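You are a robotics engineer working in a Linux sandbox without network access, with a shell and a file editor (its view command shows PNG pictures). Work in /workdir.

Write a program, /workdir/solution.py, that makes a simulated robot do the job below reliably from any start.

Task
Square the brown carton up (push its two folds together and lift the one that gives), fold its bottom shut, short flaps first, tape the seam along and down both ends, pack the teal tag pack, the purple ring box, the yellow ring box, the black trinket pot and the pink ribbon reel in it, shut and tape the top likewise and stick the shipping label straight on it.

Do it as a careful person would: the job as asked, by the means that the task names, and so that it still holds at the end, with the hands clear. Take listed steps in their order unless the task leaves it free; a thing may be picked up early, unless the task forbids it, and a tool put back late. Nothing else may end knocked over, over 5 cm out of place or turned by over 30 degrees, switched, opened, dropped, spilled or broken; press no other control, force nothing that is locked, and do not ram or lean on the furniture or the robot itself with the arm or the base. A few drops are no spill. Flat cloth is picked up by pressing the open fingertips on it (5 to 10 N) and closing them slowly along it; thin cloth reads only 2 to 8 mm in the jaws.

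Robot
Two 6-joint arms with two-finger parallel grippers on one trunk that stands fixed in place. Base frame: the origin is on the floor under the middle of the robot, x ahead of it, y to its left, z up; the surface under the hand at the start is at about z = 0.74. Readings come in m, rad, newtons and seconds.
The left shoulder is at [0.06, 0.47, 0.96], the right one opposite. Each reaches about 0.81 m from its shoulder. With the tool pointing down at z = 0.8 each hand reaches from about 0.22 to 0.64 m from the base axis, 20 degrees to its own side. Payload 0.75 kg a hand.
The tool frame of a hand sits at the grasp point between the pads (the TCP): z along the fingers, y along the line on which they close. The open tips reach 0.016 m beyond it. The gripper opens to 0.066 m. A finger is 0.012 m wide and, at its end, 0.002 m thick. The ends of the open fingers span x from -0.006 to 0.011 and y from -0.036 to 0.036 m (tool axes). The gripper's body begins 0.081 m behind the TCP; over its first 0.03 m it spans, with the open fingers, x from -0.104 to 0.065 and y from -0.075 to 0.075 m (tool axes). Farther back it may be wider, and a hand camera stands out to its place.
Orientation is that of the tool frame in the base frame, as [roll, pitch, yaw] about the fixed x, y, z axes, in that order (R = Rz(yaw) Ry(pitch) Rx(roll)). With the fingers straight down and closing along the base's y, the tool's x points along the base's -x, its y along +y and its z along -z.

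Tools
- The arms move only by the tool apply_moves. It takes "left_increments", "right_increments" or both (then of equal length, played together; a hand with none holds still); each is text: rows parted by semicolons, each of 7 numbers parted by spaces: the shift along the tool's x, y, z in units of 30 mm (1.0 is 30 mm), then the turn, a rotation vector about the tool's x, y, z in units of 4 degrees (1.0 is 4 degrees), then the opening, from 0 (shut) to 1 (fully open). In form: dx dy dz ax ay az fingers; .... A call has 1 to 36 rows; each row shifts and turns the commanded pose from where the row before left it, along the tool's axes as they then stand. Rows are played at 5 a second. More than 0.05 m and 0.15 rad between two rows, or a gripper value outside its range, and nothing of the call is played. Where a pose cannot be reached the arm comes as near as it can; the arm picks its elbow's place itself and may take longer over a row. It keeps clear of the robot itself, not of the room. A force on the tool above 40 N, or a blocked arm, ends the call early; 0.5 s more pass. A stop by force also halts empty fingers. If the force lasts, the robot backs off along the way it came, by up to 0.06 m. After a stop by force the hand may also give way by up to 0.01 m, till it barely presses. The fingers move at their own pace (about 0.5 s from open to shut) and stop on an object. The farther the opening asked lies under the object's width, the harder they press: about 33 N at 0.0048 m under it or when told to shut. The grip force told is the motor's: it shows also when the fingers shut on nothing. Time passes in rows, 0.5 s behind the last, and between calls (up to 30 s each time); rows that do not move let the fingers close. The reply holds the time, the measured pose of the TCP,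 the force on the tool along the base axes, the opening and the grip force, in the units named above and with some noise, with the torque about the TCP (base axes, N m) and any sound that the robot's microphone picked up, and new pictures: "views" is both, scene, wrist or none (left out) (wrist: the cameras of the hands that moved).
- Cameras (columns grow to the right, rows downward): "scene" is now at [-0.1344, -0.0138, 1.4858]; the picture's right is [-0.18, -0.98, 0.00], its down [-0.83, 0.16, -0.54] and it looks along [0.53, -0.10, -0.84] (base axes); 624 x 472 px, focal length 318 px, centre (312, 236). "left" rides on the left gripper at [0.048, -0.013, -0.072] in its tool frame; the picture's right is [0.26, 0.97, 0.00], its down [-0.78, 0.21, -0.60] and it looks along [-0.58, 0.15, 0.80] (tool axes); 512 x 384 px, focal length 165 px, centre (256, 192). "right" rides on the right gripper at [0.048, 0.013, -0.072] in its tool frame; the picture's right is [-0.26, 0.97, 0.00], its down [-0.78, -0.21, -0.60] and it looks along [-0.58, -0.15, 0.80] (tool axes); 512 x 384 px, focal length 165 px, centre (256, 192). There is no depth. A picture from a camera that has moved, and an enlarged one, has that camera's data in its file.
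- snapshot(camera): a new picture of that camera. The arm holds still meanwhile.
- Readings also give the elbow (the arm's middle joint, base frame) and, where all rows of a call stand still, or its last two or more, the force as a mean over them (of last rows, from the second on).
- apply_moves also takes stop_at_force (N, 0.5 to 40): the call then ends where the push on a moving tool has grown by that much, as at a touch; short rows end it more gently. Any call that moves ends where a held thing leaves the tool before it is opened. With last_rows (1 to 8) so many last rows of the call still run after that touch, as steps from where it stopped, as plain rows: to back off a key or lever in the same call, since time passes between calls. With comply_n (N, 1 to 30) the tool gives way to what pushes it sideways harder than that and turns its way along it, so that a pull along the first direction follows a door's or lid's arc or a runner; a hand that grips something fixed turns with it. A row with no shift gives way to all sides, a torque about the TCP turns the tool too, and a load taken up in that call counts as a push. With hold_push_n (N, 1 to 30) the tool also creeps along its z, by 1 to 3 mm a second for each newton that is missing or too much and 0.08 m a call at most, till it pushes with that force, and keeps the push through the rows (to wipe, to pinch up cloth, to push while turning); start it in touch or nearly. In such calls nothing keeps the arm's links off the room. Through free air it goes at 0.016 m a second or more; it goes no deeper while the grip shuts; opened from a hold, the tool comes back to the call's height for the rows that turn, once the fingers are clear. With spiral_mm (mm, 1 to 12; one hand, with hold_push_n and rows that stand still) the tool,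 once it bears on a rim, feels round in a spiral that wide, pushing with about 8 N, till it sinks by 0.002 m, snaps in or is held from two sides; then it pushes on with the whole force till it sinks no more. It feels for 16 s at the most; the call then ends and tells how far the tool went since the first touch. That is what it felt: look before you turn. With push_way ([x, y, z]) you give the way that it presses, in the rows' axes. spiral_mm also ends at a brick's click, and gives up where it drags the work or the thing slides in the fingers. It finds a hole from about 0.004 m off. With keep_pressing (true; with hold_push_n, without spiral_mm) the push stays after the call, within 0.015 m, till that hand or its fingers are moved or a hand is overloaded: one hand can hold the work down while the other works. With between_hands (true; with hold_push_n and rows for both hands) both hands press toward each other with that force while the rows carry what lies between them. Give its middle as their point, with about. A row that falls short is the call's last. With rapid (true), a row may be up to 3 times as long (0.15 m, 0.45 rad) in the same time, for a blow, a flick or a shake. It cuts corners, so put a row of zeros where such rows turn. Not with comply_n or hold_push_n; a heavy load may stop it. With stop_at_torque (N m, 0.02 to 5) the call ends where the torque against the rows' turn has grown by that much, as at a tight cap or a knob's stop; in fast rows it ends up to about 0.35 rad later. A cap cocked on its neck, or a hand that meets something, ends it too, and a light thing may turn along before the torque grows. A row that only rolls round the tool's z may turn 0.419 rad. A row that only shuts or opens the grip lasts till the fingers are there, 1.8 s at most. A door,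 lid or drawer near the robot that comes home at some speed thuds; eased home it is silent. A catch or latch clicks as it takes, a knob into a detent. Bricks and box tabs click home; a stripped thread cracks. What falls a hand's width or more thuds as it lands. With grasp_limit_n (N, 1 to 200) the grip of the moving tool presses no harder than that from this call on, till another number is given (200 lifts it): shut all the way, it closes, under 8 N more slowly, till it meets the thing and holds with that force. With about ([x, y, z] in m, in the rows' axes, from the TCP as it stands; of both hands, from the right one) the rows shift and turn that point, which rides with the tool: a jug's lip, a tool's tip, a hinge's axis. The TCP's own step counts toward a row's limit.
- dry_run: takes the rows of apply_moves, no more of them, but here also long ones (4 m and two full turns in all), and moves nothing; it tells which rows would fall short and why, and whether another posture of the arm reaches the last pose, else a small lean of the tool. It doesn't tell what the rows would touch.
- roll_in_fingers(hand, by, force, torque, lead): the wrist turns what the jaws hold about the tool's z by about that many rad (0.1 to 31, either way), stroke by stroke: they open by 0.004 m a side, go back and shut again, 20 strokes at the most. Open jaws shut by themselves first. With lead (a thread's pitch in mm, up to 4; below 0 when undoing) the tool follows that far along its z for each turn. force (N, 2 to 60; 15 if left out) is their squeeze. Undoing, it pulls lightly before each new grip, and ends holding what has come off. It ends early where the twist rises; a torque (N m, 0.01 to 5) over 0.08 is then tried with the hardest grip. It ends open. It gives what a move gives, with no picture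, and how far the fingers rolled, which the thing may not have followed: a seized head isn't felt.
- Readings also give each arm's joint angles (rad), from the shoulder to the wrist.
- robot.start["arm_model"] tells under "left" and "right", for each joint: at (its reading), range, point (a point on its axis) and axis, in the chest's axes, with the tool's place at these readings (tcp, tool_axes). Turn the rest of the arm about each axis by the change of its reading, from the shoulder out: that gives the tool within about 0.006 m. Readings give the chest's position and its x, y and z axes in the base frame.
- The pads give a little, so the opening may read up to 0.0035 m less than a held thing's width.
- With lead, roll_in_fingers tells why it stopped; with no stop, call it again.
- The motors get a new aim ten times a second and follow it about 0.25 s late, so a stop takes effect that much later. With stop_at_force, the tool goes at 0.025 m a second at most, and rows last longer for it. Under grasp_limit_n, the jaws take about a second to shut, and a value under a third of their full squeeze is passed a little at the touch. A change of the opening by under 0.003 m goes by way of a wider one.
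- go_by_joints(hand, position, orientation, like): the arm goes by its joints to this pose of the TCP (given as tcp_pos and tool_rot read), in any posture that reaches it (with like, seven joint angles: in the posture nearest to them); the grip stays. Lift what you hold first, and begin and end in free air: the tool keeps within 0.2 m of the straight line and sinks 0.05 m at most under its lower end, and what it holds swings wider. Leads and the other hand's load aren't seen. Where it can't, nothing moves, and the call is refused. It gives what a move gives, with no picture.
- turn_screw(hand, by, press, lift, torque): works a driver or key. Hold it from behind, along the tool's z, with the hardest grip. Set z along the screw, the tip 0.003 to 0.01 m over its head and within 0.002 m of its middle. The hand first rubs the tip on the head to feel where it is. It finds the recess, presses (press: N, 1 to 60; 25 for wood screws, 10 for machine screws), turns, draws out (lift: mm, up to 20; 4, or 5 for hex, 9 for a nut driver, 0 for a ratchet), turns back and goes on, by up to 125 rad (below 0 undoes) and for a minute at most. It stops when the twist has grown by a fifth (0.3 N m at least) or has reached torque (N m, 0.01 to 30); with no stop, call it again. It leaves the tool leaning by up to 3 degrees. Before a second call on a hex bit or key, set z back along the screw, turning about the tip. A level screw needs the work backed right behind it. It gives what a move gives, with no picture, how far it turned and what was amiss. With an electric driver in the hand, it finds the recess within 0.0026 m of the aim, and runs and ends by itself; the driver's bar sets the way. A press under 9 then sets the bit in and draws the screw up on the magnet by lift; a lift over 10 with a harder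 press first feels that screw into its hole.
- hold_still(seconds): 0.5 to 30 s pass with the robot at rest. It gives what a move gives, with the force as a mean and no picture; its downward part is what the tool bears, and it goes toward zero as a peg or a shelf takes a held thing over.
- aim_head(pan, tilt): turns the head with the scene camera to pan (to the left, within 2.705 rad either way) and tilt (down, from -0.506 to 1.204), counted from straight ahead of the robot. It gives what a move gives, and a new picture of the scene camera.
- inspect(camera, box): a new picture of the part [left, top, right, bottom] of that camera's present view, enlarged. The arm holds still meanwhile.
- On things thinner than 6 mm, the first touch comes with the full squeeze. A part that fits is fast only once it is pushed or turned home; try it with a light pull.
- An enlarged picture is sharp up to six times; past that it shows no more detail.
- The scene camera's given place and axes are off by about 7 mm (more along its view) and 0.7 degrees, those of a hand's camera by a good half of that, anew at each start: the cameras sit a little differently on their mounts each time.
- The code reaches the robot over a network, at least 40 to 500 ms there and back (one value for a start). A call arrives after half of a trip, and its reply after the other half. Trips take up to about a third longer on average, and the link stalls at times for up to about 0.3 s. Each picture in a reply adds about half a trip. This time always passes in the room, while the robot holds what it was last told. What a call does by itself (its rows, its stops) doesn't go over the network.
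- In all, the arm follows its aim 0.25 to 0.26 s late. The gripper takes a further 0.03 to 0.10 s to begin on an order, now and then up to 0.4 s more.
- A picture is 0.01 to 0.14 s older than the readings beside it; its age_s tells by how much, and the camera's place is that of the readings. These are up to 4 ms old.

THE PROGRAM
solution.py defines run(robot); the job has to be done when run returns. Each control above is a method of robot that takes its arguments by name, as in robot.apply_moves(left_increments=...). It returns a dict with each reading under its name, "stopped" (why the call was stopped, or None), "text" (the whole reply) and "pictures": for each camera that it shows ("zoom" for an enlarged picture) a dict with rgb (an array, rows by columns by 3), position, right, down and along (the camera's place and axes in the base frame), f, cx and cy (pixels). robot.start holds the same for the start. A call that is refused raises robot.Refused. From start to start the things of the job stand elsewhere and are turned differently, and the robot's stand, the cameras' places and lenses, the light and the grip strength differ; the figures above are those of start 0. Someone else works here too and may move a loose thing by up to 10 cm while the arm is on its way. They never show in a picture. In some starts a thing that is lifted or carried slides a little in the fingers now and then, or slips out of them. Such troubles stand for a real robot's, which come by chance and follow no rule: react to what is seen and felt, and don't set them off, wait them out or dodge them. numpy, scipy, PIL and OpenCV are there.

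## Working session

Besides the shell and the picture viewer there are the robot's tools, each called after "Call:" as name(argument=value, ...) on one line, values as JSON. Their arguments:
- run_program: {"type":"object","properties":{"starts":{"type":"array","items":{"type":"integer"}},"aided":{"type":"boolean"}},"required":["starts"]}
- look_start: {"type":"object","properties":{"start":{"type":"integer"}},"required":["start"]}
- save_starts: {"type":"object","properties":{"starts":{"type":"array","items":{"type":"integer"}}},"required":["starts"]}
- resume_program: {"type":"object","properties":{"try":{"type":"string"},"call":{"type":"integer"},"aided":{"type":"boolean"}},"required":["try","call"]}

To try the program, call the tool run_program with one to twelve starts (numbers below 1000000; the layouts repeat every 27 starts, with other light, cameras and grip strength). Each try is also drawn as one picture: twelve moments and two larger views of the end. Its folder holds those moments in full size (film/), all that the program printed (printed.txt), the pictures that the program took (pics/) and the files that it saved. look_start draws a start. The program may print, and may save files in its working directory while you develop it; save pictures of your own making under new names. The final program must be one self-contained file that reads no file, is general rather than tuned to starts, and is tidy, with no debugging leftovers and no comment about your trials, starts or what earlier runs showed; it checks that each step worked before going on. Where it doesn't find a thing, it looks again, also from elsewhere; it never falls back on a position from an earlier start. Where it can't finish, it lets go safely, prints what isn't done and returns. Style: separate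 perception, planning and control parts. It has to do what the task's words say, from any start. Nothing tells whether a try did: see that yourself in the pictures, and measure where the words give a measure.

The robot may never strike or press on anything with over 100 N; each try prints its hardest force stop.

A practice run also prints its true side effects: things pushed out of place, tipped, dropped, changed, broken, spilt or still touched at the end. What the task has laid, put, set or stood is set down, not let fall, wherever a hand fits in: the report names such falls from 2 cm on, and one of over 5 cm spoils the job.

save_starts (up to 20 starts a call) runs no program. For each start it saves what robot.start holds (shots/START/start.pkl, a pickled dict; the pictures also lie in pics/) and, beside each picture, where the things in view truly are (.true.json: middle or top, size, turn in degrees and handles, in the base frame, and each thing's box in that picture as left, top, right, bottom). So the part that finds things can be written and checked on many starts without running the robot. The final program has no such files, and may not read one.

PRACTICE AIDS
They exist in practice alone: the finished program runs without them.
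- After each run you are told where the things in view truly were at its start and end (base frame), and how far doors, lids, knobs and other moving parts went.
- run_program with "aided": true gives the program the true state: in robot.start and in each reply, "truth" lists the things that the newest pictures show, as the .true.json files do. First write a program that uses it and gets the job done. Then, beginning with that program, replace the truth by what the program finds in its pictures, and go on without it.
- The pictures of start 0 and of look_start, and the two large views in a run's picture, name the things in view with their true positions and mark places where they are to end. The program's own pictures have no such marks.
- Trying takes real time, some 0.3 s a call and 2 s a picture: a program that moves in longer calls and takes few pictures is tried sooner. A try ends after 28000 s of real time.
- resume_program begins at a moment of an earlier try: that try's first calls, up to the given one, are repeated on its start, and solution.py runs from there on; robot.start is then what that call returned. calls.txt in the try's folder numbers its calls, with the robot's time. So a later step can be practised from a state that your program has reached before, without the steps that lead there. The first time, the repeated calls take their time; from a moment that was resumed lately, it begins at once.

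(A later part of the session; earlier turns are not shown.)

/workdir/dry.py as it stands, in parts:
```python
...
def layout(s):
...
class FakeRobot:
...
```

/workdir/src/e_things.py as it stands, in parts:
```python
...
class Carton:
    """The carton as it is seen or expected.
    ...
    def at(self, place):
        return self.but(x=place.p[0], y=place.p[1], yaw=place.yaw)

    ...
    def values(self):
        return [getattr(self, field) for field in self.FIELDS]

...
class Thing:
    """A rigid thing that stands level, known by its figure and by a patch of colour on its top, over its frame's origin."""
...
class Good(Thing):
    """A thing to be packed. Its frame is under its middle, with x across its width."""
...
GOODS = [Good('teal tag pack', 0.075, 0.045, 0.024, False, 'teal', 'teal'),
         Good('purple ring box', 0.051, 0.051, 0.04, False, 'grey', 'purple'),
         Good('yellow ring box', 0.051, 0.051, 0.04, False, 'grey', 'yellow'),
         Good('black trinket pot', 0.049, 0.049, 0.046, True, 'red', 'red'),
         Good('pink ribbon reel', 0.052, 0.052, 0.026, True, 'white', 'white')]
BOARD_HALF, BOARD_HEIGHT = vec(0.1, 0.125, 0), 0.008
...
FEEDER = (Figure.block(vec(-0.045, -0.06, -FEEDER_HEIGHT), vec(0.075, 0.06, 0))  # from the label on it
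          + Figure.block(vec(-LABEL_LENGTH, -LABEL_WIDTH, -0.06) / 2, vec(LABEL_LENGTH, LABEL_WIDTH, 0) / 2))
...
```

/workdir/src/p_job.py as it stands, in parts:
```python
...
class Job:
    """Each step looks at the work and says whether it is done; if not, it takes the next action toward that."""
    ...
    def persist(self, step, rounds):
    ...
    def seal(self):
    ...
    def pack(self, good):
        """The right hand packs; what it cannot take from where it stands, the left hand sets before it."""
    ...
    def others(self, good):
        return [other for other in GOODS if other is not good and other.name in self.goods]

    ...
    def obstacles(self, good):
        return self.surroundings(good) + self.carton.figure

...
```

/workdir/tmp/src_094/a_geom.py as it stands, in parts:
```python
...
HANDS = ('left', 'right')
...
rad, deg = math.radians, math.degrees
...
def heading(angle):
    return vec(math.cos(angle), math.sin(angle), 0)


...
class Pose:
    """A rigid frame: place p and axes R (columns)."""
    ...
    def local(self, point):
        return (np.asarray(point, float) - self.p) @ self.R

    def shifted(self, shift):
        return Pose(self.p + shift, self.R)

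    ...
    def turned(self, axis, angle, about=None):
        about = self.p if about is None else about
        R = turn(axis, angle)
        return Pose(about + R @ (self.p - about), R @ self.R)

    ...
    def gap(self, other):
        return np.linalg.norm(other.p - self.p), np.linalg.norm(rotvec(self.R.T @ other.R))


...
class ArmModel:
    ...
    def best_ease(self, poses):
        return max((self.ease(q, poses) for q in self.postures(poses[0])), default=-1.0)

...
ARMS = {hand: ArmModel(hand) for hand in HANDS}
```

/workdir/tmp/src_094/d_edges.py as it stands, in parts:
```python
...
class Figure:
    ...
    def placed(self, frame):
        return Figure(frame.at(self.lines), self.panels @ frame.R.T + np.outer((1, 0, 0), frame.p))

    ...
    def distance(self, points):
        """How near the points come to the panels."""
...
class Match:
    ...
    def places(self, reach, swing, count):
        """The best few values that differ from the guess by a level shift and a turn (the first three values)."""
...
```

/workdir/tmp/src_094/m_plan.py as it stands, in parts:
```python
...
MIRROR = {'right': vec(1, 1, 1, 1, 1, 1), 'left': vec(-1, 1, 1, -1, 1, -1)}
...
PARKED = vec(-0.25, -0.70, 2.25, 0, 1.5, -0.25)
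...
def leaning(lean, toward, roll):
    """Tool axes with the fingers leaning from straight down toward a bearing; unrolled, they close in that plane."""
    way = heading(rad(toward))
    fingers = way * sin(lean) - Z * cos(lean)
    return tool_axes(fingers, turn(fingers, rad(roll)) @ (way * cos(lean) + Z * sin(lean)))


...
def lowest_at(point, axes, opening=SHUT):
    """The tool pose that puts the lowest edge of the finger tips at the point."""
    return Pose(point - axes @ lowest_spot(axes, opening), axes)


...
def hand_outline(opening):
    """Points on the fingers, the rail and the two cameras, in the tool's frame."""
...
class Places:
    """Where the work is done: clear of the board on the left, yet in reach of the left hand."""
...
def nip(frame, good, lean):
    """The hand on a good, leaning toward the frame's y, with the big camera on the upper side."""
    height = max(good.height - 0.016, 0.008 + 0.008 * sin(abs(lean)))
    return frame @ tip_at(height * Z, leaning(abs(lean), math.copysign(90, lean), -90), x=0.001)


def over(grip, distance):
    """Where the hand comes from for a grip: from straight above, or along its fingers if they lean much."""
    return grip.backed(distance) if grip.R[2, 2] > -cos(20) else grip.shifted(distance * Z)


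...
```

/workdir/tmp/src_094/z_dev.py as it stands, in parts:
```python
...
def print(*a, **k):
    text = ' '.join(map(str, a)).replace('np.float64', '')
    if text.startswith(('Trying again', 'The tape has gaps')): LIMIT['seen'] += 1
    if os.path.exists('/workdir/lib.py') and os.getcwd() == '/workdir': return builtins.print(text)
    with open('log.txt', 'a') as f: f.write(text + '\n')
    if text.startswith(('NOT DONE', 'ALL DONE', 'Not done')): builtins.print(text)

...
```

View /workdir/runs/094_start71/film.png

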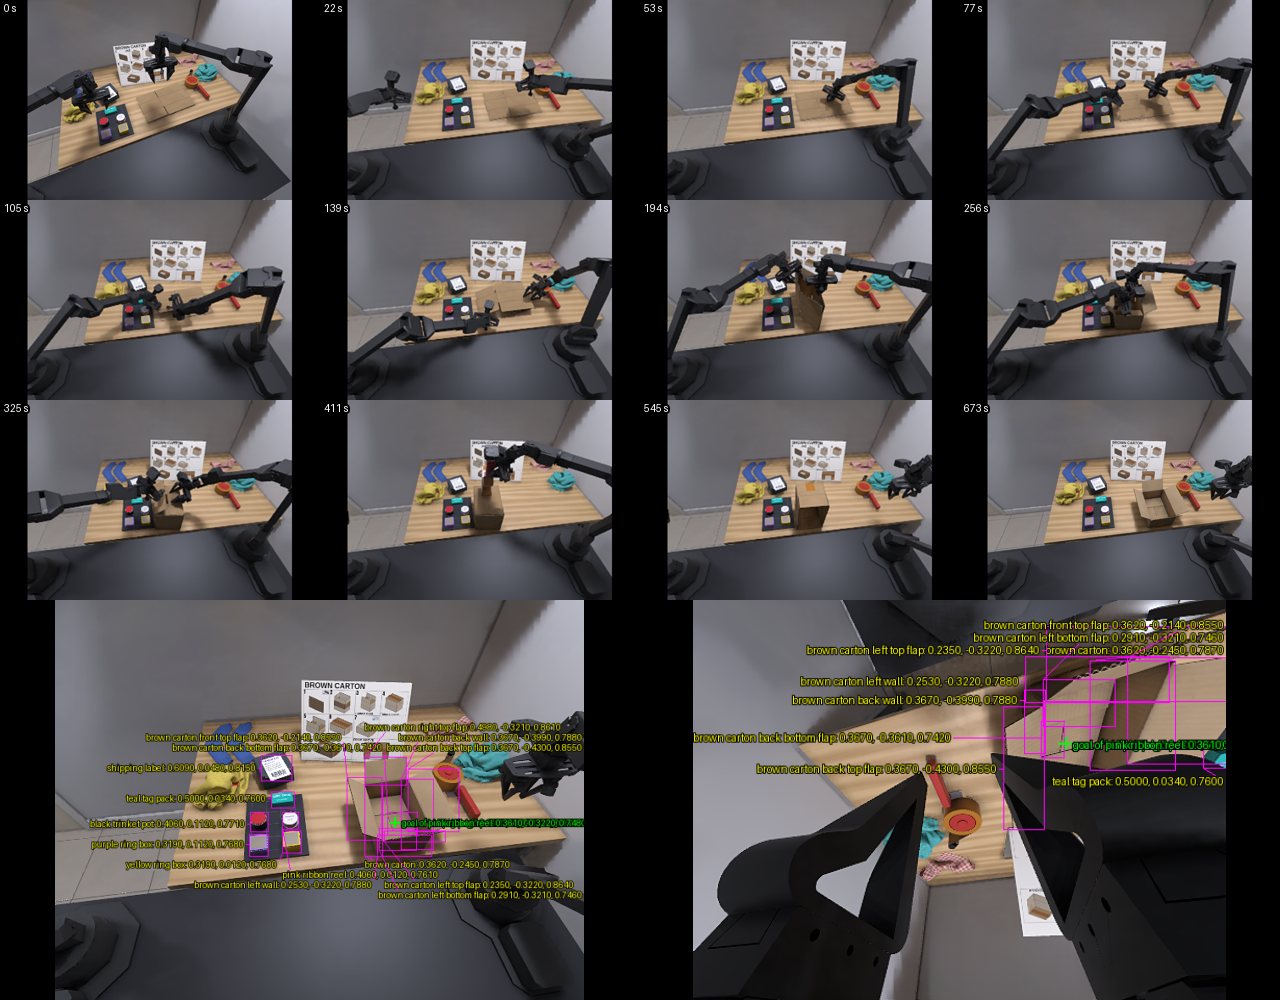

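```bash
cd /workdir && cat dry.py; grep -B3 -A3 "is no longer where" runs/09[0-4]*/log.txt runs/08*/log.txt 2>/dev/null | grep -v SEE | grep -v "==" | cut -c1-150 | head -120
```

```text
"""offline kinematic run of the Job with stubbed eyes; prints the tightest clearances per action"""
from lib import *
import json,glob,sys,inspect
def layout(s):
    T={}
    for f in glob.glob('/workdir/shots/%d/pics/*.true.json'%s):
        t=json.load(open(f)); t=t if isinstance(t,list) else t.get('things',t); T.update({o['name']:o for o in t})
    for f in glob.glob('/workdir/runs/066_start%d/truth.pkl'%s): T.update(pickle.load(open(f,'rb')))
    L={}; o=T.get('black work board',dict(centre=[.452,.112],yaw=-90)); L['board']=level(*o['centre'][:2],rad(o['yaw']))
    edge=min(L['board'].at(BOARD_HALF*(a,b,0))[1] for a in (-1,1) for b in (-1,1)); L['edge']=edge
    o=T['shipping label']; L['label']=level(*o['centre'][:2],rad(o['yaw']+90),.815)
    o=T.get('red tape gun'); L['gun']=level(*o['centre'][:2],rad(o['yaw']))@Pose(vec(.142,-.051,0)+HUB) if o else level(*{3:(.501,-.495),5:(.52,-.423),7:(.578,-.412),8:(.501,-.419),9:(.551,-.433),13:(.527,-.517)}.get(s,(.52,edge-.52)),0)
    yaw=rad(T['brown carton inside']['yaw']); c=vec(*T['brown carton']['centre']) if 'brown carton' in T else vec(*T['brown carton back wall']['centre'])-.15*heading(yaw)
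    L['carton']=Carton('lying',*c[:2],yaw,2)
    L['goods']={g.name:level(*T[g.name]['centre'][:2],rad(T[g.name]['yaw']+90),.748) for g in GOODS}
    return L
CARDF=Figure(panels=[(vec(.61,-.4,.74),vec(.15,0,.26),.7*Y)])
class FakeRobot:
    Refused=RuntimeError
    start={'left_joint angles':[0.916,0.349,0,1.272,0,1.541,0.915],'right_joint angles':[0.726,0.199,0,1.442,0,1.52,0.721],'left_gripper_width':.066,'right_gripper_width':.066,'left_ft_force':[0,0,0],'right_ft_force':[0,0,0],'time':0}
def outline(op):
    w=np.array([[a,b,z] for a in (-.03,.03) for b in (-.03,.03) for z in (-.15,-.19,-.23)]); return np.r_[hand_outline(op),w]
def part_of(p): return 'finger' if p[2]>-.06 else 'wrist' if p[2]<-.14 else 'd405' if p[0]<-.06 else 'cube' if p[0]>.035 else 'rail'
def near(F,P):
    corner,a,b=F.panels.transpose(1,0,2); off=P[:,None]-corner
    for side in (a,b): off=off-side*np.clip((off*side).sum(2)/(side*side).sum(1),0,1)[...,None]
    d=np.linalg.norm(off,axis=2).min(1); return d.min(),d.argmin()
def dry(L,last=99,first=0,limit=.012,verbose=False):
    g=globals(); job=Job(FakeRobot()); d=job.driver; W={}; clock=[0]
    job.board,job.places,job.label,job.gun,job.goods,job.carton=L['board'],Places(L['board']),L['label'],L['gun'],dict(L['goods']),L['carton']
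    def rec(action,key,v,lim,info=''):
        if v<lim and v<W.get((action,key),(9,))[0]: W[action,key]=(v,info)
    def play(paths,free=(),**o):
        st=[f for f in inspect.stack(0) if f.filename.endswith('p_job.py') or f.filename.endswith('n_gun.py')]; names=[f.function for f in st]
        action='/'.join(n for n in names[::-1] if n not in ('persist','<lambda>','seal','square_up','pack','turn_over','open_top','close','roll','press','lay','fly','<genexpr>','shape'))+':%s'%job.carton.stance[:4]
        gliding=inspect.stack(0)[1].function in ('glide','swing'); n=max(map(len,paths.values())); clock[0]+=.2*n+1
        held=[f.frame.f_locals.get('good') for f in st if f.function in ('take','move_good','put_in','slide_good')]
        obs={'goods':sum([x.body.placed(job.goods[x.name]) for x in GOODS if x.name in job.goods and x not in held],Figure.block(vec(5,5,5),vec(6,6,6))),'feeder':FEEDER.placed(job.label),'card':Figure(panels=[(vec(.62,L['gun'].p[1]+.09,.74),vec(.15,0,.26),.42*Y)]),'plate':BASE_PLATE}
        if job.roller is None and not set(names)&{'take_gun','put_gun_back'}: obs['gun']=GUN.figure.placed(job.gun)
        if gliding: obs['carton']=job.carton.figure
        for k in range(n):
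            for h,p in paths.items():
                a=d.arms[h]; a.posture,a.opening,a.push=p[min(k,len(p)-1)]; a.read_joints=a.posture.copy(); a.width=.022 if job.roller is not None or 'take_gun' in names else a.opening
            O={h:outline(a.opening) for h,a in d.arms.items()}; P={h:a.aim.at(O[h]) for h,a in d.arms.items()}
            for h in paths:
                q=d.arms[h].posture; M=ARMS[h]
                rec(action,h[0]+' joint',M.margin(q),.08,np.degrees(q).round()); rec(action,h[0]+' span',.606-np.linalg.norm(M.links(q)[1]-M.shoulder),.012)
                if not gliding: rec(action,h[0]+' q4',abs(q[4]),.2)
                for nme,F in obs.items():
                    v,i=near(F,P[h]); rec(action,h[0]+' '+nme,v,limit,part_of(O[h][i])+' line%d'%st[0].lineno)
                m=O[h][:,2]<-.06; rec(action,h[0]+' table',P[h][m,2].min()-TABLE,limit)
                if h=='right' and job.roller is not None:
                    G=GUN_FIGURE.placed(d.right.aim@job.roller.hold); pts=G.points(G.stations(.015))
                    for nme,F in obs.items(): rec(action,'GUN '+nme,near(F,pts)[0],limit,'line%d k%d/%d %s'%(st[0].lineno,k,n,pts[near(F,pts)[1]].round(3)))
            if job.roller is not None:
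                G=GUN_FIGURE.placed(d.right.aim@job.roller.hold); pts=G.points(G.stations(.015))
                rec(action,'GUN left',spatial.distance.cdist(pts,P['left']).min(),2*limit,'line%d'%st[0].lineno)
            rec(action,'hands',spatial.distance.cdist(P['left'],P['right']).min(),limit,'line%d'%st[0].lineno)
        if 'wedge_short_flaps' in names and d.right.push.any(): d.right.read_joints=ARMS['right'].carried(d.right.posture,-0.003*Z)
        d.heard='heard: rip, snap' if 'lay' in names else ''
        if not gliding:
            F=job.carton.figure; pts=F.points(F.stations(.015))
            for nme in ('goods','feeder','card','gun'):
                if nme in obs and 'shape' not in names: rec(action,'CARTON '+nme,near(obs[nme],pts)[0],limit)
    def swing(h,q): rec('swing '+h,'q4',0,1,np.degrees(q).round()); a=d.arms[h]; play({h:[(a.posture+(q-a.posture)*s,a.opening,0*Z) for s in np.linspace(0,1,6)]})
    d.play=play; d.swing=swing; d.call=lambda *a,**k:None
    job.snap=job.mark=job.show=job.told=job.check_pinch=job.check_grip=lambda *a,**k:None
    job.eyes.zoom=job.eyes.look=job.eyes.refit=lambda *a,**k:None
    def fc(p,gs,*a): clock[0]+=4; return gs[0],1.
    import lib; Roller.told_roll=lambda *a:None
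    ns=Job.seal.__globals__; ns.update(find_carton=fc,carton_now=lambda p,c:c,tape_share=lambda *a:1,label_shade=lambda *a:0,gun_in_hand=lambda p,t:(GUN_HELD,1.),print=lambda *a,**k:(verbose or str(a[0]).startswith(('Try','With','  slide'))) and sys.stdout.write(' '.join(map(str,a))+'\n'))
    def tf(s,p,c,r,floor=None):
        if s is not LABEL: return (job.gun if s is GUN else job.goods[s.name]),1.
        if np.linalg.norm(c-job.label.p)<.02: return job.label,float(d.left.opening>0)
        return job.carton.mouth@LABEL_SPOT,float(job.pressed)
    Thing.find=tf; Good.is_at=lambda *a:True
    for a in d.arms.values(): a.posture=a.read_joints=PARKED*MIRROR[a.hand]
    if first>=6: job.carton=Carton('upright',0,0,0,90,-55,-30,-55,-35).at(job.places.packing)
    if first>=11: job.goods={}
    if first>=12: job.carton=Carton('upright',0,0,0,90,90,90,90,90).at(job.places.closing['upright'])
    for name,step,rounds in job.steps()[max(2,first):last+1]:
        if not job.persist(step,min(rounds,9)): print('NOT DONE',name); break
    return W,clock[0],job
def report(starts,**k):
    A={}
    for s in starts:
        L=layout(s) if isinstance(s,int) else s; s=L.get('name',s); W,t,_=dry(L,**k); print(s,'edge %.3f t %.0f'%(L['edge'],t))
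        for key,(v,i) in W.items(): A.setdefault(key,[]).append((v,s,i))
    for key,l in A.items():
        l.sort(key=lambda x:x[0]); print(*key,'%.3f'%l[0][0],l[0][2],'starts',[x[1] for x in l])
def moved(L,dy,dx=0,name=None):
    L=dict(L); v=vec(dx,dy,0); L['board']=L['board'].shifted(v); L['goods']={k:f.shifted(v) for k,f in L['goods'].items()}; L['edge']+=dy; L['gun']=L['gun'].shifted(dy*Y); L['label']=L['label'].shifted(dy*Y); L['carton']=L['carton'].but(y=L['carton'].y+dy); L['name']=name; return L
EXTRA={}
runs/090_start18/log.txt-  pink [0.39  0.048 0.748] -0 q0.23 c0.00 err [-62. -42.]
runs/090_start18/log.txt-   off [ -5. -13.   0.]
runs/090_start18/log.txt:Trying again, as the pink ribbon reel is no longer where it was seen.
runs/090_start18/log.txt-  pink [0.446 0.089 0.748] 0 q0.56 c0.29 err [-6. -1.]
--
runs/090_start28/log.txt-  black [ 0.326 -0.004  0.74 ] 0 q0.29 c0.00 err [-29.  59.]
runs/090_start28/log.txt-   off [ 2. 12.  0.]
runs/090_start28/log.txt:Trying again, as the black trinket pot is no longer where it was seen.
runs/090_start28/log.txt-  black [ 0.361 -0.061  0.74 ] -0 q0.57 c0.50 err [3. 6.]
--
runs/090_start32/log.txt-  teal [ 0.321 -0.022  0.74 ] 3 q0.14 c0.00 err [29. 81.]
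runs/090_start32/log.txt-   off [-5. -3.  0.]
runs/090_start32/log.txt:Trying again, as the teal tag pack is no longer where it was seen.
runs/090_start32/log.txt-  teal [ 0.298 -0.104  0.74 ] -1 q0.49 c0.22 err [ 6. -1.]
--
runs/090_start48/log.txt-  teal [ 0.324 -0.022  0.74 ] -1 q0.47 c0.00 err [ 7. -8.]
runs/090_start48/log.txt-   off [13. -1.  0.]
runs/090_start48/log.txt:Trying again, as the teal tag pack is no longer where it was seen.
runs/090_start48/log.txt-  teal [ 0.309 -0.02   0.74 ] -3 q0.47 c0.31 err [-8. -6.]
runs/090_start48/log.txt-  teal [ 0.324 -0.021  0.74 ] -1 q0.46 c0.00 err [ 7. -7.]
runs/090_start48/log.txt-   off [15. -1.  0.]
runs/090_start48/log.txt:Trying again, as the teal tag pack is no longer where it was seen.
runs/090_start48/log.txt-  teal [ 0.324 -0.021  0.74 ] -0 q0.67 c0.32 err [ 7. -7.]
--
runs/090_start48/log.txt-  purple [0.386 0.21  0.748] -1 q0.27 c0.00 err [10. 35.]
runs/090_start48/log.txt-   off [7. 5. 0.]
runs/090_start48/log.txt:Trying again, as the purple ring box is no longer where it was seen.
runs/090_start48/log.txt-  purple [0.386 0.168 0.748] -3 q0.61 c0.35 err [10. -7.]
runs/090_start48/log.txt-  purple [0.219 0.373 0.74 ] 46 q0.20 c0.11 err [-157.  198.]
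--
runs/090_start51/log.txt-  pink [ 0.322 -0.013  0.74 ] 0 q0.15 c0.00 err [-48.  31.]
runs/090_start51/log.txt-   off [0. 7. 0.]
runs/090_start51/log.txt:Trying again, as the pink ribbon reel is no longer where it was seen.
runs/090_start51/log.txt-  pink [ 0.382 -0.066  0.74 ] -0 q0.63 c0.37 err [-9. -7.]
--
runs/094_start54/log.txt-  black [ 0.312 -0.048  0.74 ] 0 q0.18 c0.00 err [15. 25.]
runs/094_start54/log.txt-   off [-11.  -8.   0.]
runs/094_start54/log.txt:Trying again, as the black trinket pot is no longer where it was seen.
runs/094_start54/log.txt-  black [ 0.28 -0.1   0.74] -0 q0.60 c0.48 err [ 1. -3.]
--
runs/094_start66/log.txt-  purple [ 0.317 -0.057  0.74 ] -91 q0.58 c0.00 err [3. 7.]
runs/094_start66/log.txt-   off [13. -2.  0.]
runs/094_start66/log.txt:Trying again, as the purple ring box is no longer where it was seen.
runs/094_start66/log.txt-  purple [ 0.292 -0.127  0.74 ] -1 q0.61 c0.21 err [-3. -3.]
--
runs/094_start71/log.txt-  teal [0.485 0.056 0.748] -0 q0.37 c0.00 err [-15.  22.]
runs/094_start71/log.txt-   off [-5. -7.  0.]
runs/094_start71/log.txt:Trying again, as the teal tag pack is no longer where it was seen.
runs/094_start71/log.txt-  teal [0.5   0.035 0.748] 1 q0.67 c0.29 err [0. 1.]
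--
runs/080_start1/log.txt:Trying again, as the carton is no longer where it was seen.
runs/080_start1/log.txt-Trying again, as the carton is not to be seen.
--
runs/082_start0/log.txt-  [pinched] l e[ -2.   0. -10.] F[ 2. -4. -4.] w0.0 rw=87 rtf=90 ftf=90 fbf=90 btf=90 bbf=90
runs/082_start0/log.txt-   {'name': 'shipping label', 'centre': [0.567, -0.037, 0.782], 'size': [0.076, 0.114, 0.0], 'yaw': 176.0, 'tilt': 133, 'foot_
runs/082_start0/log.txt-  shipping [ 0.646 -0.047  0.815] -5 q0.37 c0.37 err [154.  14.]
runs/082_start0/log.txt:Trying again, as the carton is no longer where it was seen.
runs/082_start0/log.txt-NOT DONE: halted in step 12
--
runs/082_start13/log.txt-  teal [ 0.313 -0.038  0.74 ] 7 q0.20 c0.00 err [32. 40.]
runs/082_start13/log.txt-   off [-11.  -1.   0.]
runs/082_start13/log.txt:Trying again, as the teal tag pack is no longer where it was seen.
runs/082_start13/log.txt-  teal [ 0.268 -0.088  0.74 ] -1 q0.67 c0.05 err [-2.  0.]
runs/082_start13/log.txt-  teal [ 0.268 -0.088  0.74 ] -1 q0.67 c0.05 err [-2.  0.]
--
runs/082_start13/log.txt-  shipping [0.413 0.116 0.815] -2 q0.45 c0.27 err [ 201. -376.]
runs/082_start13/log.txt-  shipping [0.526 0.112 0.815] 1 q0.26 c0.22 err [ 314. -380.]
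runs/082_start13/log.txt-  shipping [0.393 0.135 0.815] -0 q0.36 c0.11 err [ 25. -33.]
runs/082_start13/log.txt:Trying again, as the label is no longer where it was seen.
runs/082_start13/log.txt-NOT DONE: halted in step 12
--
runs/082_start3/log.txt-  pink [0.3   0.116 0.748] -0 q0.19 c0.00 err [-39.  44.]
runs/082_start3/log.txt-   off [ 6. -1.  0.]
runs/082_start3/log.txt:Trying again, as the pink ribbon reel is no longer where it was seen.
runs/082_start3/log.txt-  pink [0.351 0.058 0.748] -0 q0.62 c0.29 err [ 1. -4.]
--
runs/082_start7/log.txt-  yellow [0.383 0.17  0.748] 2 q0.45 c0.00 err [  3. -53.]
runs/082_start7/log.txt-   off [13.  9.  0.]
runs/082_start7/log.txt:Trying again, as the yellow ring box is no longer where it was seen.
runs/082_start7/log.txt-  yellow [0.387 0.257 0.748] -86 q0.57 c0.24 err [ 1. -2.]
--
runs/082_start8/log.txt-  yellow [0.318 0.174 0.748] -1 q0.40 c0.00 err [-13. -42.]
runs/082_start8/log.txt-   off [ 6. 13.  0.]
runs/082_start8/log.txt:Trying again, as the yellow ring box is no longer where it was seen.
runs/082_start8/log.txt-  yellow [0.343 0.256 0.748] -92 q0.56 c0.24 err [-2. -1.]
--
runs/086_start14/log.txt-  yellow [ 0.31  -0.013  0.74 ] -87 q0.26 c0.00 err [ 9. 50.]
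runs/086_start14/log.txt-   off [ -7. -11.   0.]
runs/086_start14/log.txt:Trying again, as the yellow ring box is no longer where it was seen.
runs/086_start14/log.txt-  yellow [ 0.297 -0.076  0.74 ] -90 q0.71 c0.13 err [ 1. -3.]
--
runs/086_start19/log.txt-  purple [0.327 0.267 0.748] -90 q0.30 c0.00 err [-1. 36.]
runs/086_start19/log.txt-   off [-4.  1.  0.]
runs/086_start19/log.txt:Trying again, as the purple ring box is no longer where it was seen.
runs/086_start19/log.txt-  purple [0.327 0.233 0.748] -3 q0.60 c0.34 err [-1.  2.]
--
runs/086_start21/log.txt-  teal [ 0.334 -0.03   0.74 ] 9 q0.16 c0.00 err [-2. 31.]
runs/086_start21/log.txt-   off [ 13. -11.   0.]
runs/086_start21/log.txt:Trying again, as the teal tag pack is no longer where it was seen.
runs/086_start21/log.txt-  teal [ 0.356 -0.1    0.74 ] -2 q0.64 c0.27 err [ 5. -6.]
--
runs/086_start23/log.txt-  teal [0.468 0.109 0.748] -1 q0.41 c0.00 err [-6. 23.]
runs/086_start23/log.txt-   off [-14.  -7.   0.]
runs/086_start23/log.txt:Trying again, as the teal tag pack is no longer where it was seen.
runs/086_start23/log.txt-  teal [0.467 0.09  0.748] -1 q0.69 c0.39 err [-7.  4.]
--
runs/086_start24/log.txt-  purple [0.319 0.244 0.748] -90 q0.56 c0.00 err [-9.  1.]
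runs/086_start24/log.txt-   off [13.  4.  0.]
runs/086_start24/log.txt:Trying again, as the purple ring box is no longer where it was seen.
runs/086_start24/log.txt-  purple [0.328 0.23  0.748] -0 q0.60 c0.29 err [-4. -5.]
```

```bash
cd /workdir && cat > tmp/fuzz_goods.py <<'EOF'
import sys; sys.path.insert(0,'/workdir')
import os; os.environ['OMP_NUM_THREADS']='1'; os.environ['OPENBLAS_NUM_THREADS']='1'
from dry import *
import builtins, multiprocessing as mp, time
def lite(L):
    job=Job(FakeRobot()); d=job.driver
    job.board,job.places,job.label,job.gun,job.goods=L['board'],Places(L['board']),L['label'],L['gun'],dict(L['goods'])
    job.carton=Carton('upright',0,0,0,90,-55,-30,-55,-35).at(job.places.packing)
    def play(paths,free=(),**o):
        for h,p in paths.items():
            a=d.arms[h]; a.posture,a.opening,a.push=p[-1]; a.read_joints=a.posture.copy(); a.width=a.opening or 0.05
    d.play=play; d.swing=lambda h,q: play({h:[(q,d.arms[h].opening,0*Z)]}); d.call=lambda *a,**k:None
    job.snap=job.mark=job.show=job.told=job.check_pinch=job.check_grip=lambda *a,**k:None
    job.eyes.zoom=job.eyes.look=job.eyes.refit=lambda *a,**k:None
    log=[]
    ns=Job.seal.__globals__; ns.update(find_carton=lambda p,gs,*a:(gs[0],1.),carton_now=lambda p,c:c,print=lambda *a,**k:log.append(' '.join(map(str,a))))
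    Thing.find=lambda s,p,c,r,floor=None:(job.goods[s.name],1.); Good.is_at=lambda *a:True
    for a in d.arms.values(): a.posture=a.read_joints=PARKED*MIRROR[a.hand]
    return job,log
def case(seed):
    rng=np.random.default_rng(seed); s=int(rng.integers(27)); k=int(rng.choice([0,0,0,1,1,2,3,4])); L=layout(s); job,log=lite(L); good=GOODS[k]
    for g in GOODS[:k]: del job.goods[g.name]
    at_relay=rng.random()<0.4
    base=job.places.relays[0] if at_relay else job.goods[good.name]
    for _ in range(200):
        F=base.shifted(rng.uniform(.02,.1)*heading(rng.uniform(0,2*math.pi))); pts=good.body.placed(F).lines[:,0]
        loc=np.abs(job.board.local(pts)[:,:2]); c=np.abs(job.board.local(F.p)[:2])
        ok=(np.any(loc>BOARD_HALF[:2],1).all() and F.p[0]>.26) if at_relay else np.all(c<BOARD_HALF[:2]-0.008)
        if ok and job.obstacles(good).distance(pts)>.008 and all(job.goods[o.name].gap(F)[0]>.058 for o in job.others(good)): break
    else: return None
    job.goods[good.name]=F; t=time.time()
    done=job.persist(lambda: job.pack(good),8)
    return seed,s,good.name.split()[0],at_relay,F.p.round(3),(F.p-base.p).round(3),done,log,time.time()-t
if __name__=='__main__':
    seeds=range(int(sys.argv[1]),int(sys.argv[2])) if len(sys.argv)==3 else map(int,sys.argv[2:])
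    with mp.Pool(os.cpu_count()) as p: R=[r for r in p.map(case,seeds,1) if r]
    bad=[r for r in R if not r[6] or any('Trying' in l for l in r[7])]
    builtins.print(len(R),'cases',len([r for r in R if not r[6]]),'failed; longest',round(max(r[8] for r in R),1))
    for r in bad: builtins.print(*r[:7],r[7][:2])
EOF
nproc; time python3 tmp/fuzz_goods.py 0 400 | cut -c1-230
```

```text
2
400 cases 4 failed; longest 27.7
90 17 teal False [0.506 0.036 0.748] [ 0.016 -0.026  0.   ] False []
126 8 teal False [0.511 0.206 0.748] [ 0.025 -0.003  0.   ] False ['Trying again, as no hand can get at the teal tag pack.', 'Trying again, as no hand can get at the teal tag pack.']
261 12 teal False [0.498 0.032 0.748] [ 0.008 -0.08   0.   ] False ['  slide [-0.015  0.013  0.   ]', 'Trying again, as the left hand cannot reach [0.498 0.029 0.87 ] pointing [ 0.   -0.29 -0.96].']
269 25 teal False [0.565 0.138 0.748] [ 0.029 -0.026  0.   ] False []
real	2m11.847s
user	4m1.468s
sys	0m17.913s
```

```bash
cd /workdir && cat > tmp/fz2.py <<'EOF'
import sys; sys.path.insert(0,'/workdir/tmp')
from fuzz_goods import *
for s,p in ((17,(0.506,0.036)),(17,(.5,.035)),(8,(.511,.206)),(12,(.498,.032)),(25,(.565,.138))):
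    L=layout(s); job,log=lite(L); good=GOODS[0]; F=job.goods[good.name]; F=Pose((*p,.748),F.R); job.goods[good.name]=F
    obs=job.obstacles(good)
    builtins.print(s,'board',job.board.p.round(3),'label',job.label.p.round(3),'teal',F.p,deg(F.yaw),{k[:4]:v.p[:2].round(3) for k,v in job.goods.items()})
    for hand in HANDS:
        model=ARMS[hand]; outline=hand_outline(good.opening)
        for lean in (-17,-25,-38,-50,15,-15,25,38):
            for ang in good.turns:
                grip=nip(F.turned(Z,rad(ang)),good,lean); poses=[over(grip,x) for x in (.09,.06,.04,.02,0)]
                pts=np.concatenate([q.at(outline) for q in poses]); e=model.best_ease(poses)
                if e>-.5:
                    dd={n:round(1000*o.distance(pts)) for n,o in [('feed',FEEDER.placed(job.label))]+[(g.name[:4],g.body.placed(job.goods[g.name])) for g in GOODS[1:]]}
                    builtins.print('  ',hand,lean,ang,'ease %.2f'%e,{k:v for k,v in dd.items() if v<20})
    for lean in (17,25,33):
      for toward in (-90,-70,-50):
        pin=lambda up: lowest_at(F.p+(good.height+up)*Z,leaning(lean,toward,-90),.016)
        builtins.print('   pin',lean,toward,[round(ARMS['left'].best_ease([pin(u)]),2) for u in (0,.06,.08,.16)],round(1000*obs.distance(np.concatenate([pin(u).at(hand_outline(.016)) for u in (0,.06)]))))
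EOF
python3 tmp/fz2.py
```

```text
17 board [0.404 0.062 0.74 ] label [0.609 0.048 0.815] teal [0.506 0.036 0.748] 0.0 {'teal': array([0.506, 0.036]), 'purp': array([0.319, 0.112]), 'yell': array([0.319, 0.012]), 'blac': array([0.406, 0.112]), 'pink': array([0.406, 0.012])}
   left -17 0 ease 0.09 {'feed': 0}
   left -25 0 ease 0.16 {'feed': 0}
   left -38 0 ease 0.21 {'feed': 0}
   left -50 0 ease 0.20 {'feed': 0, 'blac': 8}
   left 15 180 ease 0.07 {'feed': 0}
   left -15 0 ease 0.07 {'feed': 0}
   left 25 180 ease 0.16 {'feed': 0}
   left 38 180 ease 0.21 {'feed': 0}
   right -38 180 ease 0.02 {'feed': 2}
   right -50 180 ease 0.06 {'feed': 5}
   right 38 0 ease 0.02 {'feed': 2}
   pin 17 -90 [np.float64(0.09), np.float64(0.15), np.float64(0.1), -1.0] 10
   pin 17 -70 [np.float64(0.16), np.float64(0.23), np.float64(0.25), np.float64(-0.04)] 18
   pin 17 -50 [np.float64(0.19), np.float64(0.27), np.float64(0.28), np.float64(0.08)] 17
   pin 25 -90 [np.float64(0.17), np.float64(0.26), np.float64(0.28), np.float64(0.13)] 11
   pin 25 -70 [np.float64(0.25), 0.3, 0.3, 0.3] 18
   pin 25 -50 [np.float64(0.29), 0.3, 0.3, 0.3] 19
   pin 33 -90 [np.float64(0.22), 0.3, 0.3, 0.3] 7
   pin 33 -70 [0.3, 0.3, 0.3, 0.3] 18
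   pin 33 -50 [0.3, 0.3, 0.3, 0.3] 22
17 board [0.404 0.062 0.74 ] label [0.609 0.048 0.815] teal [0.5   0.035 0.748] 0.0 {'teal': array([0.5  , 0.035]), 'purp': array([0.319, 0.112]), 'yell': array([0.319, 0.012]), 'blac': array([0.406, 0.112]), 'pink': array([0.406, 0.012])}
   left -17 0 ease 0.11 {'feed': 0}
   left -25 0 ease 0.18 {'feed': 0}
   left -38 0 ease 0.23 {'feed': 0, 'blac': 17}
   left -50 0 ease 0.22 {'feed': 0, 'blac': 9}
   left 15 180 ease 0.09 {'feed': 0}
   left -15 0 ease 0.09 {'feed': 0}
   left 25 180 ease 0.18 {'feed': 0}
   left 38 180 ease 0.23 {'feed': 0, 'blac': 17}
   right -25 180 ease -0.17 {'feed': 4}
   right -38 180 ease 0.05 {'feed': 8}
   right -50 180 ease 0.08 {'feed': 11}
   right 25 0 ease -0.17 {'feed': 4}
   right 38 0 ease 0.05 {'feed': 8}
   pin 17 -90 [np.float64(0.11), np.float64(0.18), np.float64(0.16), -1.0] 15
   pin 17 -70 [np.float64(0.18), np.float64(0.25), np.float64(0.27), np.float64(0.04)] 24
   pin 17 -50 [np.float64(0.2), np.float64(0.28), 0.3, np.float64(0.13)] 23
   pin 25 -90 [np.float64(0.19), np.float64(0.28), np.float64(0.3), np.float64(0.18)] 16
   pin 25 -70 [np.float64(0.27), 0.3, 0.3, 0.3] 24
   pin 25 -50 [np.float64(0.3), 0.3, 0.3, 0.3] 25
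   pin 33 -90 [np.float64(0.23), 0.3, 0.3, 0.3] 13
   pin 33 -70 [0.3, 0.3, 0.3, 0.3] 24
   pin 33 -50 [0.3, 0.3, 0.3, 0.3] 22
8 board [0.4   0.211 0.74 ] label [0.59  0.169 0.815] teal [0.511 0.206 0.748] -1.0 {'teal': array([0.511, 0.206]), 'purp': array([0.316, 0.263]), 'yell': array([0.314, 0.163]), 'blac': array([0.403, 0.261]), 'pink': array([0.401, 0.161])}
   left -17 0 ease 0.30 {'feed': 0}
   left -17 180 ease 0.21 {'feed': 0}
   left -25 0 ease 0.30 {'feed': 0}
   left -25 180 ease -0.04 {'feed': 0}
   left -38 0 ease 0.30 {'feed': 0}
   left -50 0 ease 0.30 {'feed': 0}
   left 15 0 ease 0.23 {'feed': 0}
   left 15 180 ease 0.30 {'feed': 0}
   left -15 0 ease 0.30 {'feed': 0}
   left -15 180 ease 0.23 {'feed': 0}
   left 25 0 ease -0.04 {'feed': 0}
   left 25 180 ease 0.30 {'feed': 0}
   left 38 180 ease 0.30 {'feed': 0}
   pin 17 -90 [0.3, 0.3, 0.3, 0.3] 2
   pin 17 -70 [0.3, 0.3, 0.3, 0.3] 1
   pin 17 -50 [0.3, 0.3, 0.3, 0.3] 0
   pin 25 -90 [0.3, 0.3, 0.3, 0.3] 2
   pin 25 -70 [0.3, 0.3, 0.3, 0.3] 0
   pin 25 -50 [0.3, 0.3, 0.3, 0.3] 2
   pin 33 -90 [0.3, 0.3, 0.3, 0.3] 2
   pin 33 -70 [0.3, 0.3, 0.3, 0.3] 2
   pin 33 -50 [0.3, 0.3, 0.3, 0.3] 5
12 board [0.404 0.112 0.74 ] label [0.607 0.096 0.815] teal [0.498 0.032 0.748] 0.0 {'teal': array([0.498, 0.032]), 'purp': array([0.319, 0.162]), 'yell': array([0.319, 0.062]), 'blac': array([0.406, 0.162]), 'pink': array([0.406, 0.062])}
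   left -17 0 ease 0.11 {'feed': 0}
   left -25 0 ease 0.18 {'feed': 1}
   left -38 0 ease 0.23 {'feed': 0}
   left -50 0 ease 0.22 {'feed': 0}
   left 15 180 ease 0.09 {'feed': 1}
   left -15 0 ease 0.09 {'feed': 1}
   left 25 180 ease 0.18 {'feed': 1}
   left 38 180 ease 0.23 {'feed': 0}
   right -25 180 ease -0.09 {'feed': 16}
   right -38 180 ease 0.07 {}
   right -50 180 ease 0.09 {}
   right 25 0 ease -0.09 {'feed': 16}
   right 38 0 ease 0.07 {}
   pin 17 -90 [np.float64(0.11), np.float64(0.18), np.float64(0.16), -1.0] 18
   pin 17 -70 [np.float64(0.17), np.float64(0.25), np.float64(0.27), np.float64(0.03)] 27
   pin 17 -50 [np.float64(0.2), np.float64(0.28), np.float64(0.3), np.float64(0.12)] 26
   pin 25 -90 [np.float64(0.19), np.float64(0.27), np.float64(0.3), np.float64(0.18)] 14
   pin 25 -70 [np.float64(0.26), 0.3, 0.3, 0.3] 29
   pin 25 -50 [np.float64(0.3), 0.3, 0.3, 0.3] 28
   pin 33 -90 [np.float64(0.23), 0.3, 0.3, 0.3] 13
   pin 33 -70 [0.3, 0.3, 0.3, 0.3] 25
   pin 33 -50 [0.3, 0.3, 0.3, 0.3] 30
25 board [0.45  0.162 0.74 ] label [0.657 0.162 0.815] teal [0.565 0.138 0.748] 2.0 {'teal': array([0.565, 0.138]), 'purp': array([0.363, 0.209]), 'yell': array([0.366, 0.109]), 'blac': array([0.45 , 0.212]), 'pink': array([0.453, 0.112])}
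   left -17 0 ease 0.14 {'feed': 0}
   left -25 0 ease 0.19 {'feed': 0}
   left -38 0 ease 0.21 {'feed': 0}
   left -50 0 ease 0.19 {'feed': 0, 'blac': 15}
   left 15 180 ease 0.13 {'feed': 0}
   left -15 0 ease 0.13 {'feed': 0}
   left 25 180 ease 0.19 {'feed': 0}
   left 38 180 ease 0.21 {'feed': 0}
   pin 17 -90 [np.float64(0.14), np.float64(0.22), np.float64(0.23), np.float64(-0.12)] 3
   pin 17 -70 [np.float64(0.21), np.float64(0.3), 0.3, np.float64(0.17)] 12
   pin 17 -50 [np.float64(0.25), 0.3, 0.3, np.float64(0.28)] 10
   pin 25 -90 [np.float64(0.19), np.float64(0.28), np.float64(0.3), np.float64(0.19)] 2
   pin 25 -70 [np.float64(0.28), 0.3, 0.3, 0.3] 12
   pin 25 -50 [0.3, 0.3, 0.3, 0.3] 13
   pin 33 -90 [np.float64(0.21), 0.3, 0.3, 0.3] 0
   pin 33 -70 [0.3, 0.3, 0.3, 0.3] 12
   pin 33 -50 [0.3, 0.3, 0.3, 0.3] 16
```

```bash
cd /workdir && grep -A6 "  slide \[" runs/09*/log.txt runs/08[26]*/log.txt | grep -v "SEE\|==" | grep -v start71 | cut -c1-130 | head -70
```

```text
runs/090_start32/log.txt:  slide [-0.003  0.02   0.   ]
runs/090_start32/log.txt-  teal [0.498 0.206 0.748] -0 q0.59 c0.00 err [ 8. -6.]
runs/090_start32/log.txt-   off [-2. -3.  0.]
runs/090_start32/log.txt-  [slid] l e[1. 0. 2.] F[-1.  2. 10.] w15.9 btf=-55 ltf=-29 bw=93 lw=87 ftf=-57
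runs/090_start32/log.txt-  [slid] l e[-1. -5.  2.] F[ 4. -5.  3.] w16.0 btf=-55 ltf=-29 bw=93 lw=87
runs/090_start32/log.txt-  teal [0.495 0.224 0.748] -1 q0.68 c0.26 err [10. -3.]
--
runs/090_start48/log.txt:  slide [-0.006  0.034  0.   ]
runs/090_start48/log.txt-  teal [0.55  0.153 0.748] -1 q0.61 c0.00 err [10. -9.]
runs/090_start48/log.txt-   off [0. 0. 0.]
runs/090_start48/log.txt-  [slid] l e[-1.  1. -1.] F[-3.  2.  8.] w15.4 btf=-54 ltf=-29 bw=93 lw=87 ftf=-55
runs/090_start48/log.txt-  [slid] l e[-2. -7. -1.] F[ 5. -5.  4.] w15.4 btf=-54 ltf=-29 bw=93 lw=87 ftf=-55
runs/090_start48/log.txt-  teal [0.543 0.181 0.748] -1 q0.67 c0.30 err [11. -9.]
--
runs/090_start49/log.txt:  slide [0.   0.07 0.  ]
runs/090_start49/log.txt-  teal [0.538 0.116 0.748] 0 q0.66 c0.00 err [-2.  4.]
runs/090_start49/log.txt-   off [1. 1. 0.]
runs/090_start49/log.txt-  [slid] l e[-0.  1. -1.] F[2. 0. 7.] w16.7 btf=-54 ltf=-28 bw=93 ftf=-55 lw=87
runs/090_start49/log.txt-  [slid] l e[-3. -4. -2.] F[ 6. -4.  1.] w16.7 btf=-54 ltf=-28 bw=93 lw=87
runs/090_start49/log.txt-  teal [0.534 0.18  0.748] -0 q0.69 c0.36 err [-4.  2.]
--
```

```bash
cd /workdir && ./lg 094 69 | grep -n -i -B8 -A25 "thud\|stow" | cut -c1-200 | head -90; cat runs/094_start69/printed.txt | tail -5
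```

```text
46-  [straddled] l e[ 1.  1. -2.] F[-0. -1. 24.] w65.7 rbf=90 rw=88 bbf=90 fbf=90 bw=92 lbf=90 ftf=9
47-  SEE upended 0.349 -0.092 -8 sh89 fl [90 95 90 95] q0.00 | err [ 0. -4. -0.] rbf=90 rw=88 bbf=90 fbf=90 bw=92 lbf=90 ftf=9
48-  tape [ 0.517 -0.515  0.74 ] 4 q0.55 c0.39 
49-  tape [ 0.409 -0.518  0.74 ] -7 q0.15 c0.12 
50-  tape [ 0.519 -0.515  0.74 ] 6 q0.56 c0.36 err [ 4. -5.]
51-== step 3 call 167 t 371 gun
52-== step 3 call 210 t 441 edge
53-  #231 heard: snap
54:  #239 heard: thud
55-  ASTRAY #239 range(36, 60) {'right': (array([-0.33, -0.18,  2.57,  2.38,  0.34,  0.4 ]), array([-0.32, -0.16,  2.57,  2.42,  0.36,  0.39]), array([ 0
56-Trying again, as a move ended early: stopped in row 24 (right hand): the held thing left the tool; the commanded pose is now the measured one.
57-== step 3 call 243 t 507 
58-  SEE upended 0.351 -0.101 -8 sh88 fl [87 95 88 95] q0.55 | err [ 5. -4. -0.] bw=92 bbf=90 rbf=90
59-  tape seam [-0.43 -0.48 -0.52 -0.58 -0.62 -0.62 -0.65 -0.7  -0.72 -0.74 -0.76 -0.78 -0.8  -0.8 ] across [-24  24]
60-  tape near end [-0.85 -0.84 -0.83 -0.83 -0.85 -0.86 -0.85 -0.78] across [-24  22]
61-  tape far end [-0.54 -0.54 -0.51 -0.49 -0.46 -0.45 -0.43 -0.44] across [-38  40]
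62-  shares {'seam': (1.0), 'near end': (1.0), 'far end': (1.0)}
63-== step 4 call 248 t 521 
64-  fallen [ 0.42 -0.67  0.06 -0.08  2.88] [ 0.42 -0.67  0.06 -0.07  2.87] 57 0.51
65-  fallen [ 0.42 -0.67  0.06 -0.07  2.88] [ 0.42 -0.67  0.06 -0.07  2.87] 57 0.51
66-  fallen [ 0.43 -0.67  0.03 -0.08  2.99] [ 0.42 -0.67  0.06 -0.08  2.88] 52 0.49
67-  fallen [ 0.43 -0.67  0.06 -0.11  3.  ] [ 0.42 -0.67  0.06 -0.08  2.88] 54 0.5
68:  stow 0.192 165 None
69-== step 4 call 258 t 568 
70-  fallen [ 0.38 -0.55  0.06 -0.   -0.01] [ 0.38 -0.55  0.06 -0.   -0.01] 69 0.56
71-  fallen [ 0.38 -0.55  0.06 -0.   -0.01] [ 0.38 -0.55  0.06 -0.   -0.01] 70 0.56
72-  fallen [ 0.38 -0.55  0.06 -0.01 -0.  ] [ 0.38 -0.55  0.06 -0.01 -0.  ] 71 0.57
73-  fallen [ 0.38 -0.55  0.06 -0.01 -0.  ] [ 0.38 -0.55  0.06 -0.01 -0.  ] 71 0.56
74:  stow 0.008 1 {'name': 'red tape gun', 'centre': [0.473, -0.526, 0.769], 'size': [0.307, 0.125, 0.058], 'yaw': 5.0, 'tilt': 0, 'foot_top_z': [0.74, 0
75-  SEE upended 0.350 -0.102 -8 sh88 fl [87 95 84 95] q0.57 | err [ 5. -4. -0.] bw=92 bbf=90 rbf=90
76-  tape seam [-0.44 -0.48 -0.52 -0.58 -0.62 -0.62 -0.66 -0.69 -0.72 -0.74 -0.76 -0.78 -0.79 -0.8 ] across [-22  24]
77-== step 4 call 279 t 618 
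78-  SEE on end 0.379 -0.104 -3 sh88 fl [90 90 90 90] q0.57 | err [ 7. -9. -3.] bw=92 rw=88
79-== step 4 call 297 t 661 
80-  SEE upright 0.387 -0.099 -0 sh93 fl [ 0  1  1 -1] q0.63 | err [ 5. -4.  2.] bw=92
81-  tape seam [ 0.23  0.26  0.24  0.23  0.25  0.23 -0.19 -0.19 -0.17 -0.14 -0.04  0.01  0.03  0.07] across None
82-== step 5 call 299 t 661 
83-  SEE upright 0.387 -0.098 -0 sh93 fl [ 0  1  1 -1] q0.63 | err [ 5. -4.  2.] bw=92
84-== step 5 call 308 t 687 
85-  SEE upright 0.383 -0.096 0 sh93 fl [  0 -30   1 -36] q0.64 | err [ 5. -3.  2.] bw=92 ltf=-30
86-  pinch [3.3, 6.9]
87-== step 5 call 323 t 726 
88-  SEE upright 0.364 -0.254 -0 sh93 fl [-57 -30 -55 -39] q0.67 | err [ 4. -4.  2.] btf=-56 ltf=-30 bw=93 lw=87 bbf=90 lbf=90 rtf=-35
89-== step 6 call 324 t 726 
90-  teal [0.358 0.243 0.748] -82 q0.71 c0.33 err [ 8. -3.]
91-  SEE upright 0.364 -0.254 -0 sh93 fl [-57 -30 -55 -39] q0.67 | err [ 4. -4.  2.] btf=-56 ltf=-30 bw=93 lw=87 bbf=90 lbf=90 rtf=-35
92-  teal [0.359 0.242 0.748] -82 q0.65 c0.00 err [ 9. -4.]
93-   off [1. 0. 0.]
94-  [set] l e[ 1.  2. -2.] F[-3.  5.  1.] w43.8 ftf=-54 fbf=90 lbf=90 lw=87 rbf=90 ltf=-30 btf=-56
95-== step 6 call 337 t 758 
96-  teal [ 0.318 -0.023  0.74 ] -1 q0.67 c0.38 err [ 5. -3.]
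97-  SEE upright 0.364 -0.254 -0 sh93 fl [-57 -30 -55 -39] q0.67 | err [ 4. -4.  2.] btf=-56 ltf=-30 bw=93 lw=87 bbf=90 lbf=90 rtf=-35
98-  teal [ 0.32  -0.023  0.74 ] -0 q0.68 c0.00 err [ 7. -3.]
99-   off [ 2. -0.  0.]
ALL DONE
```

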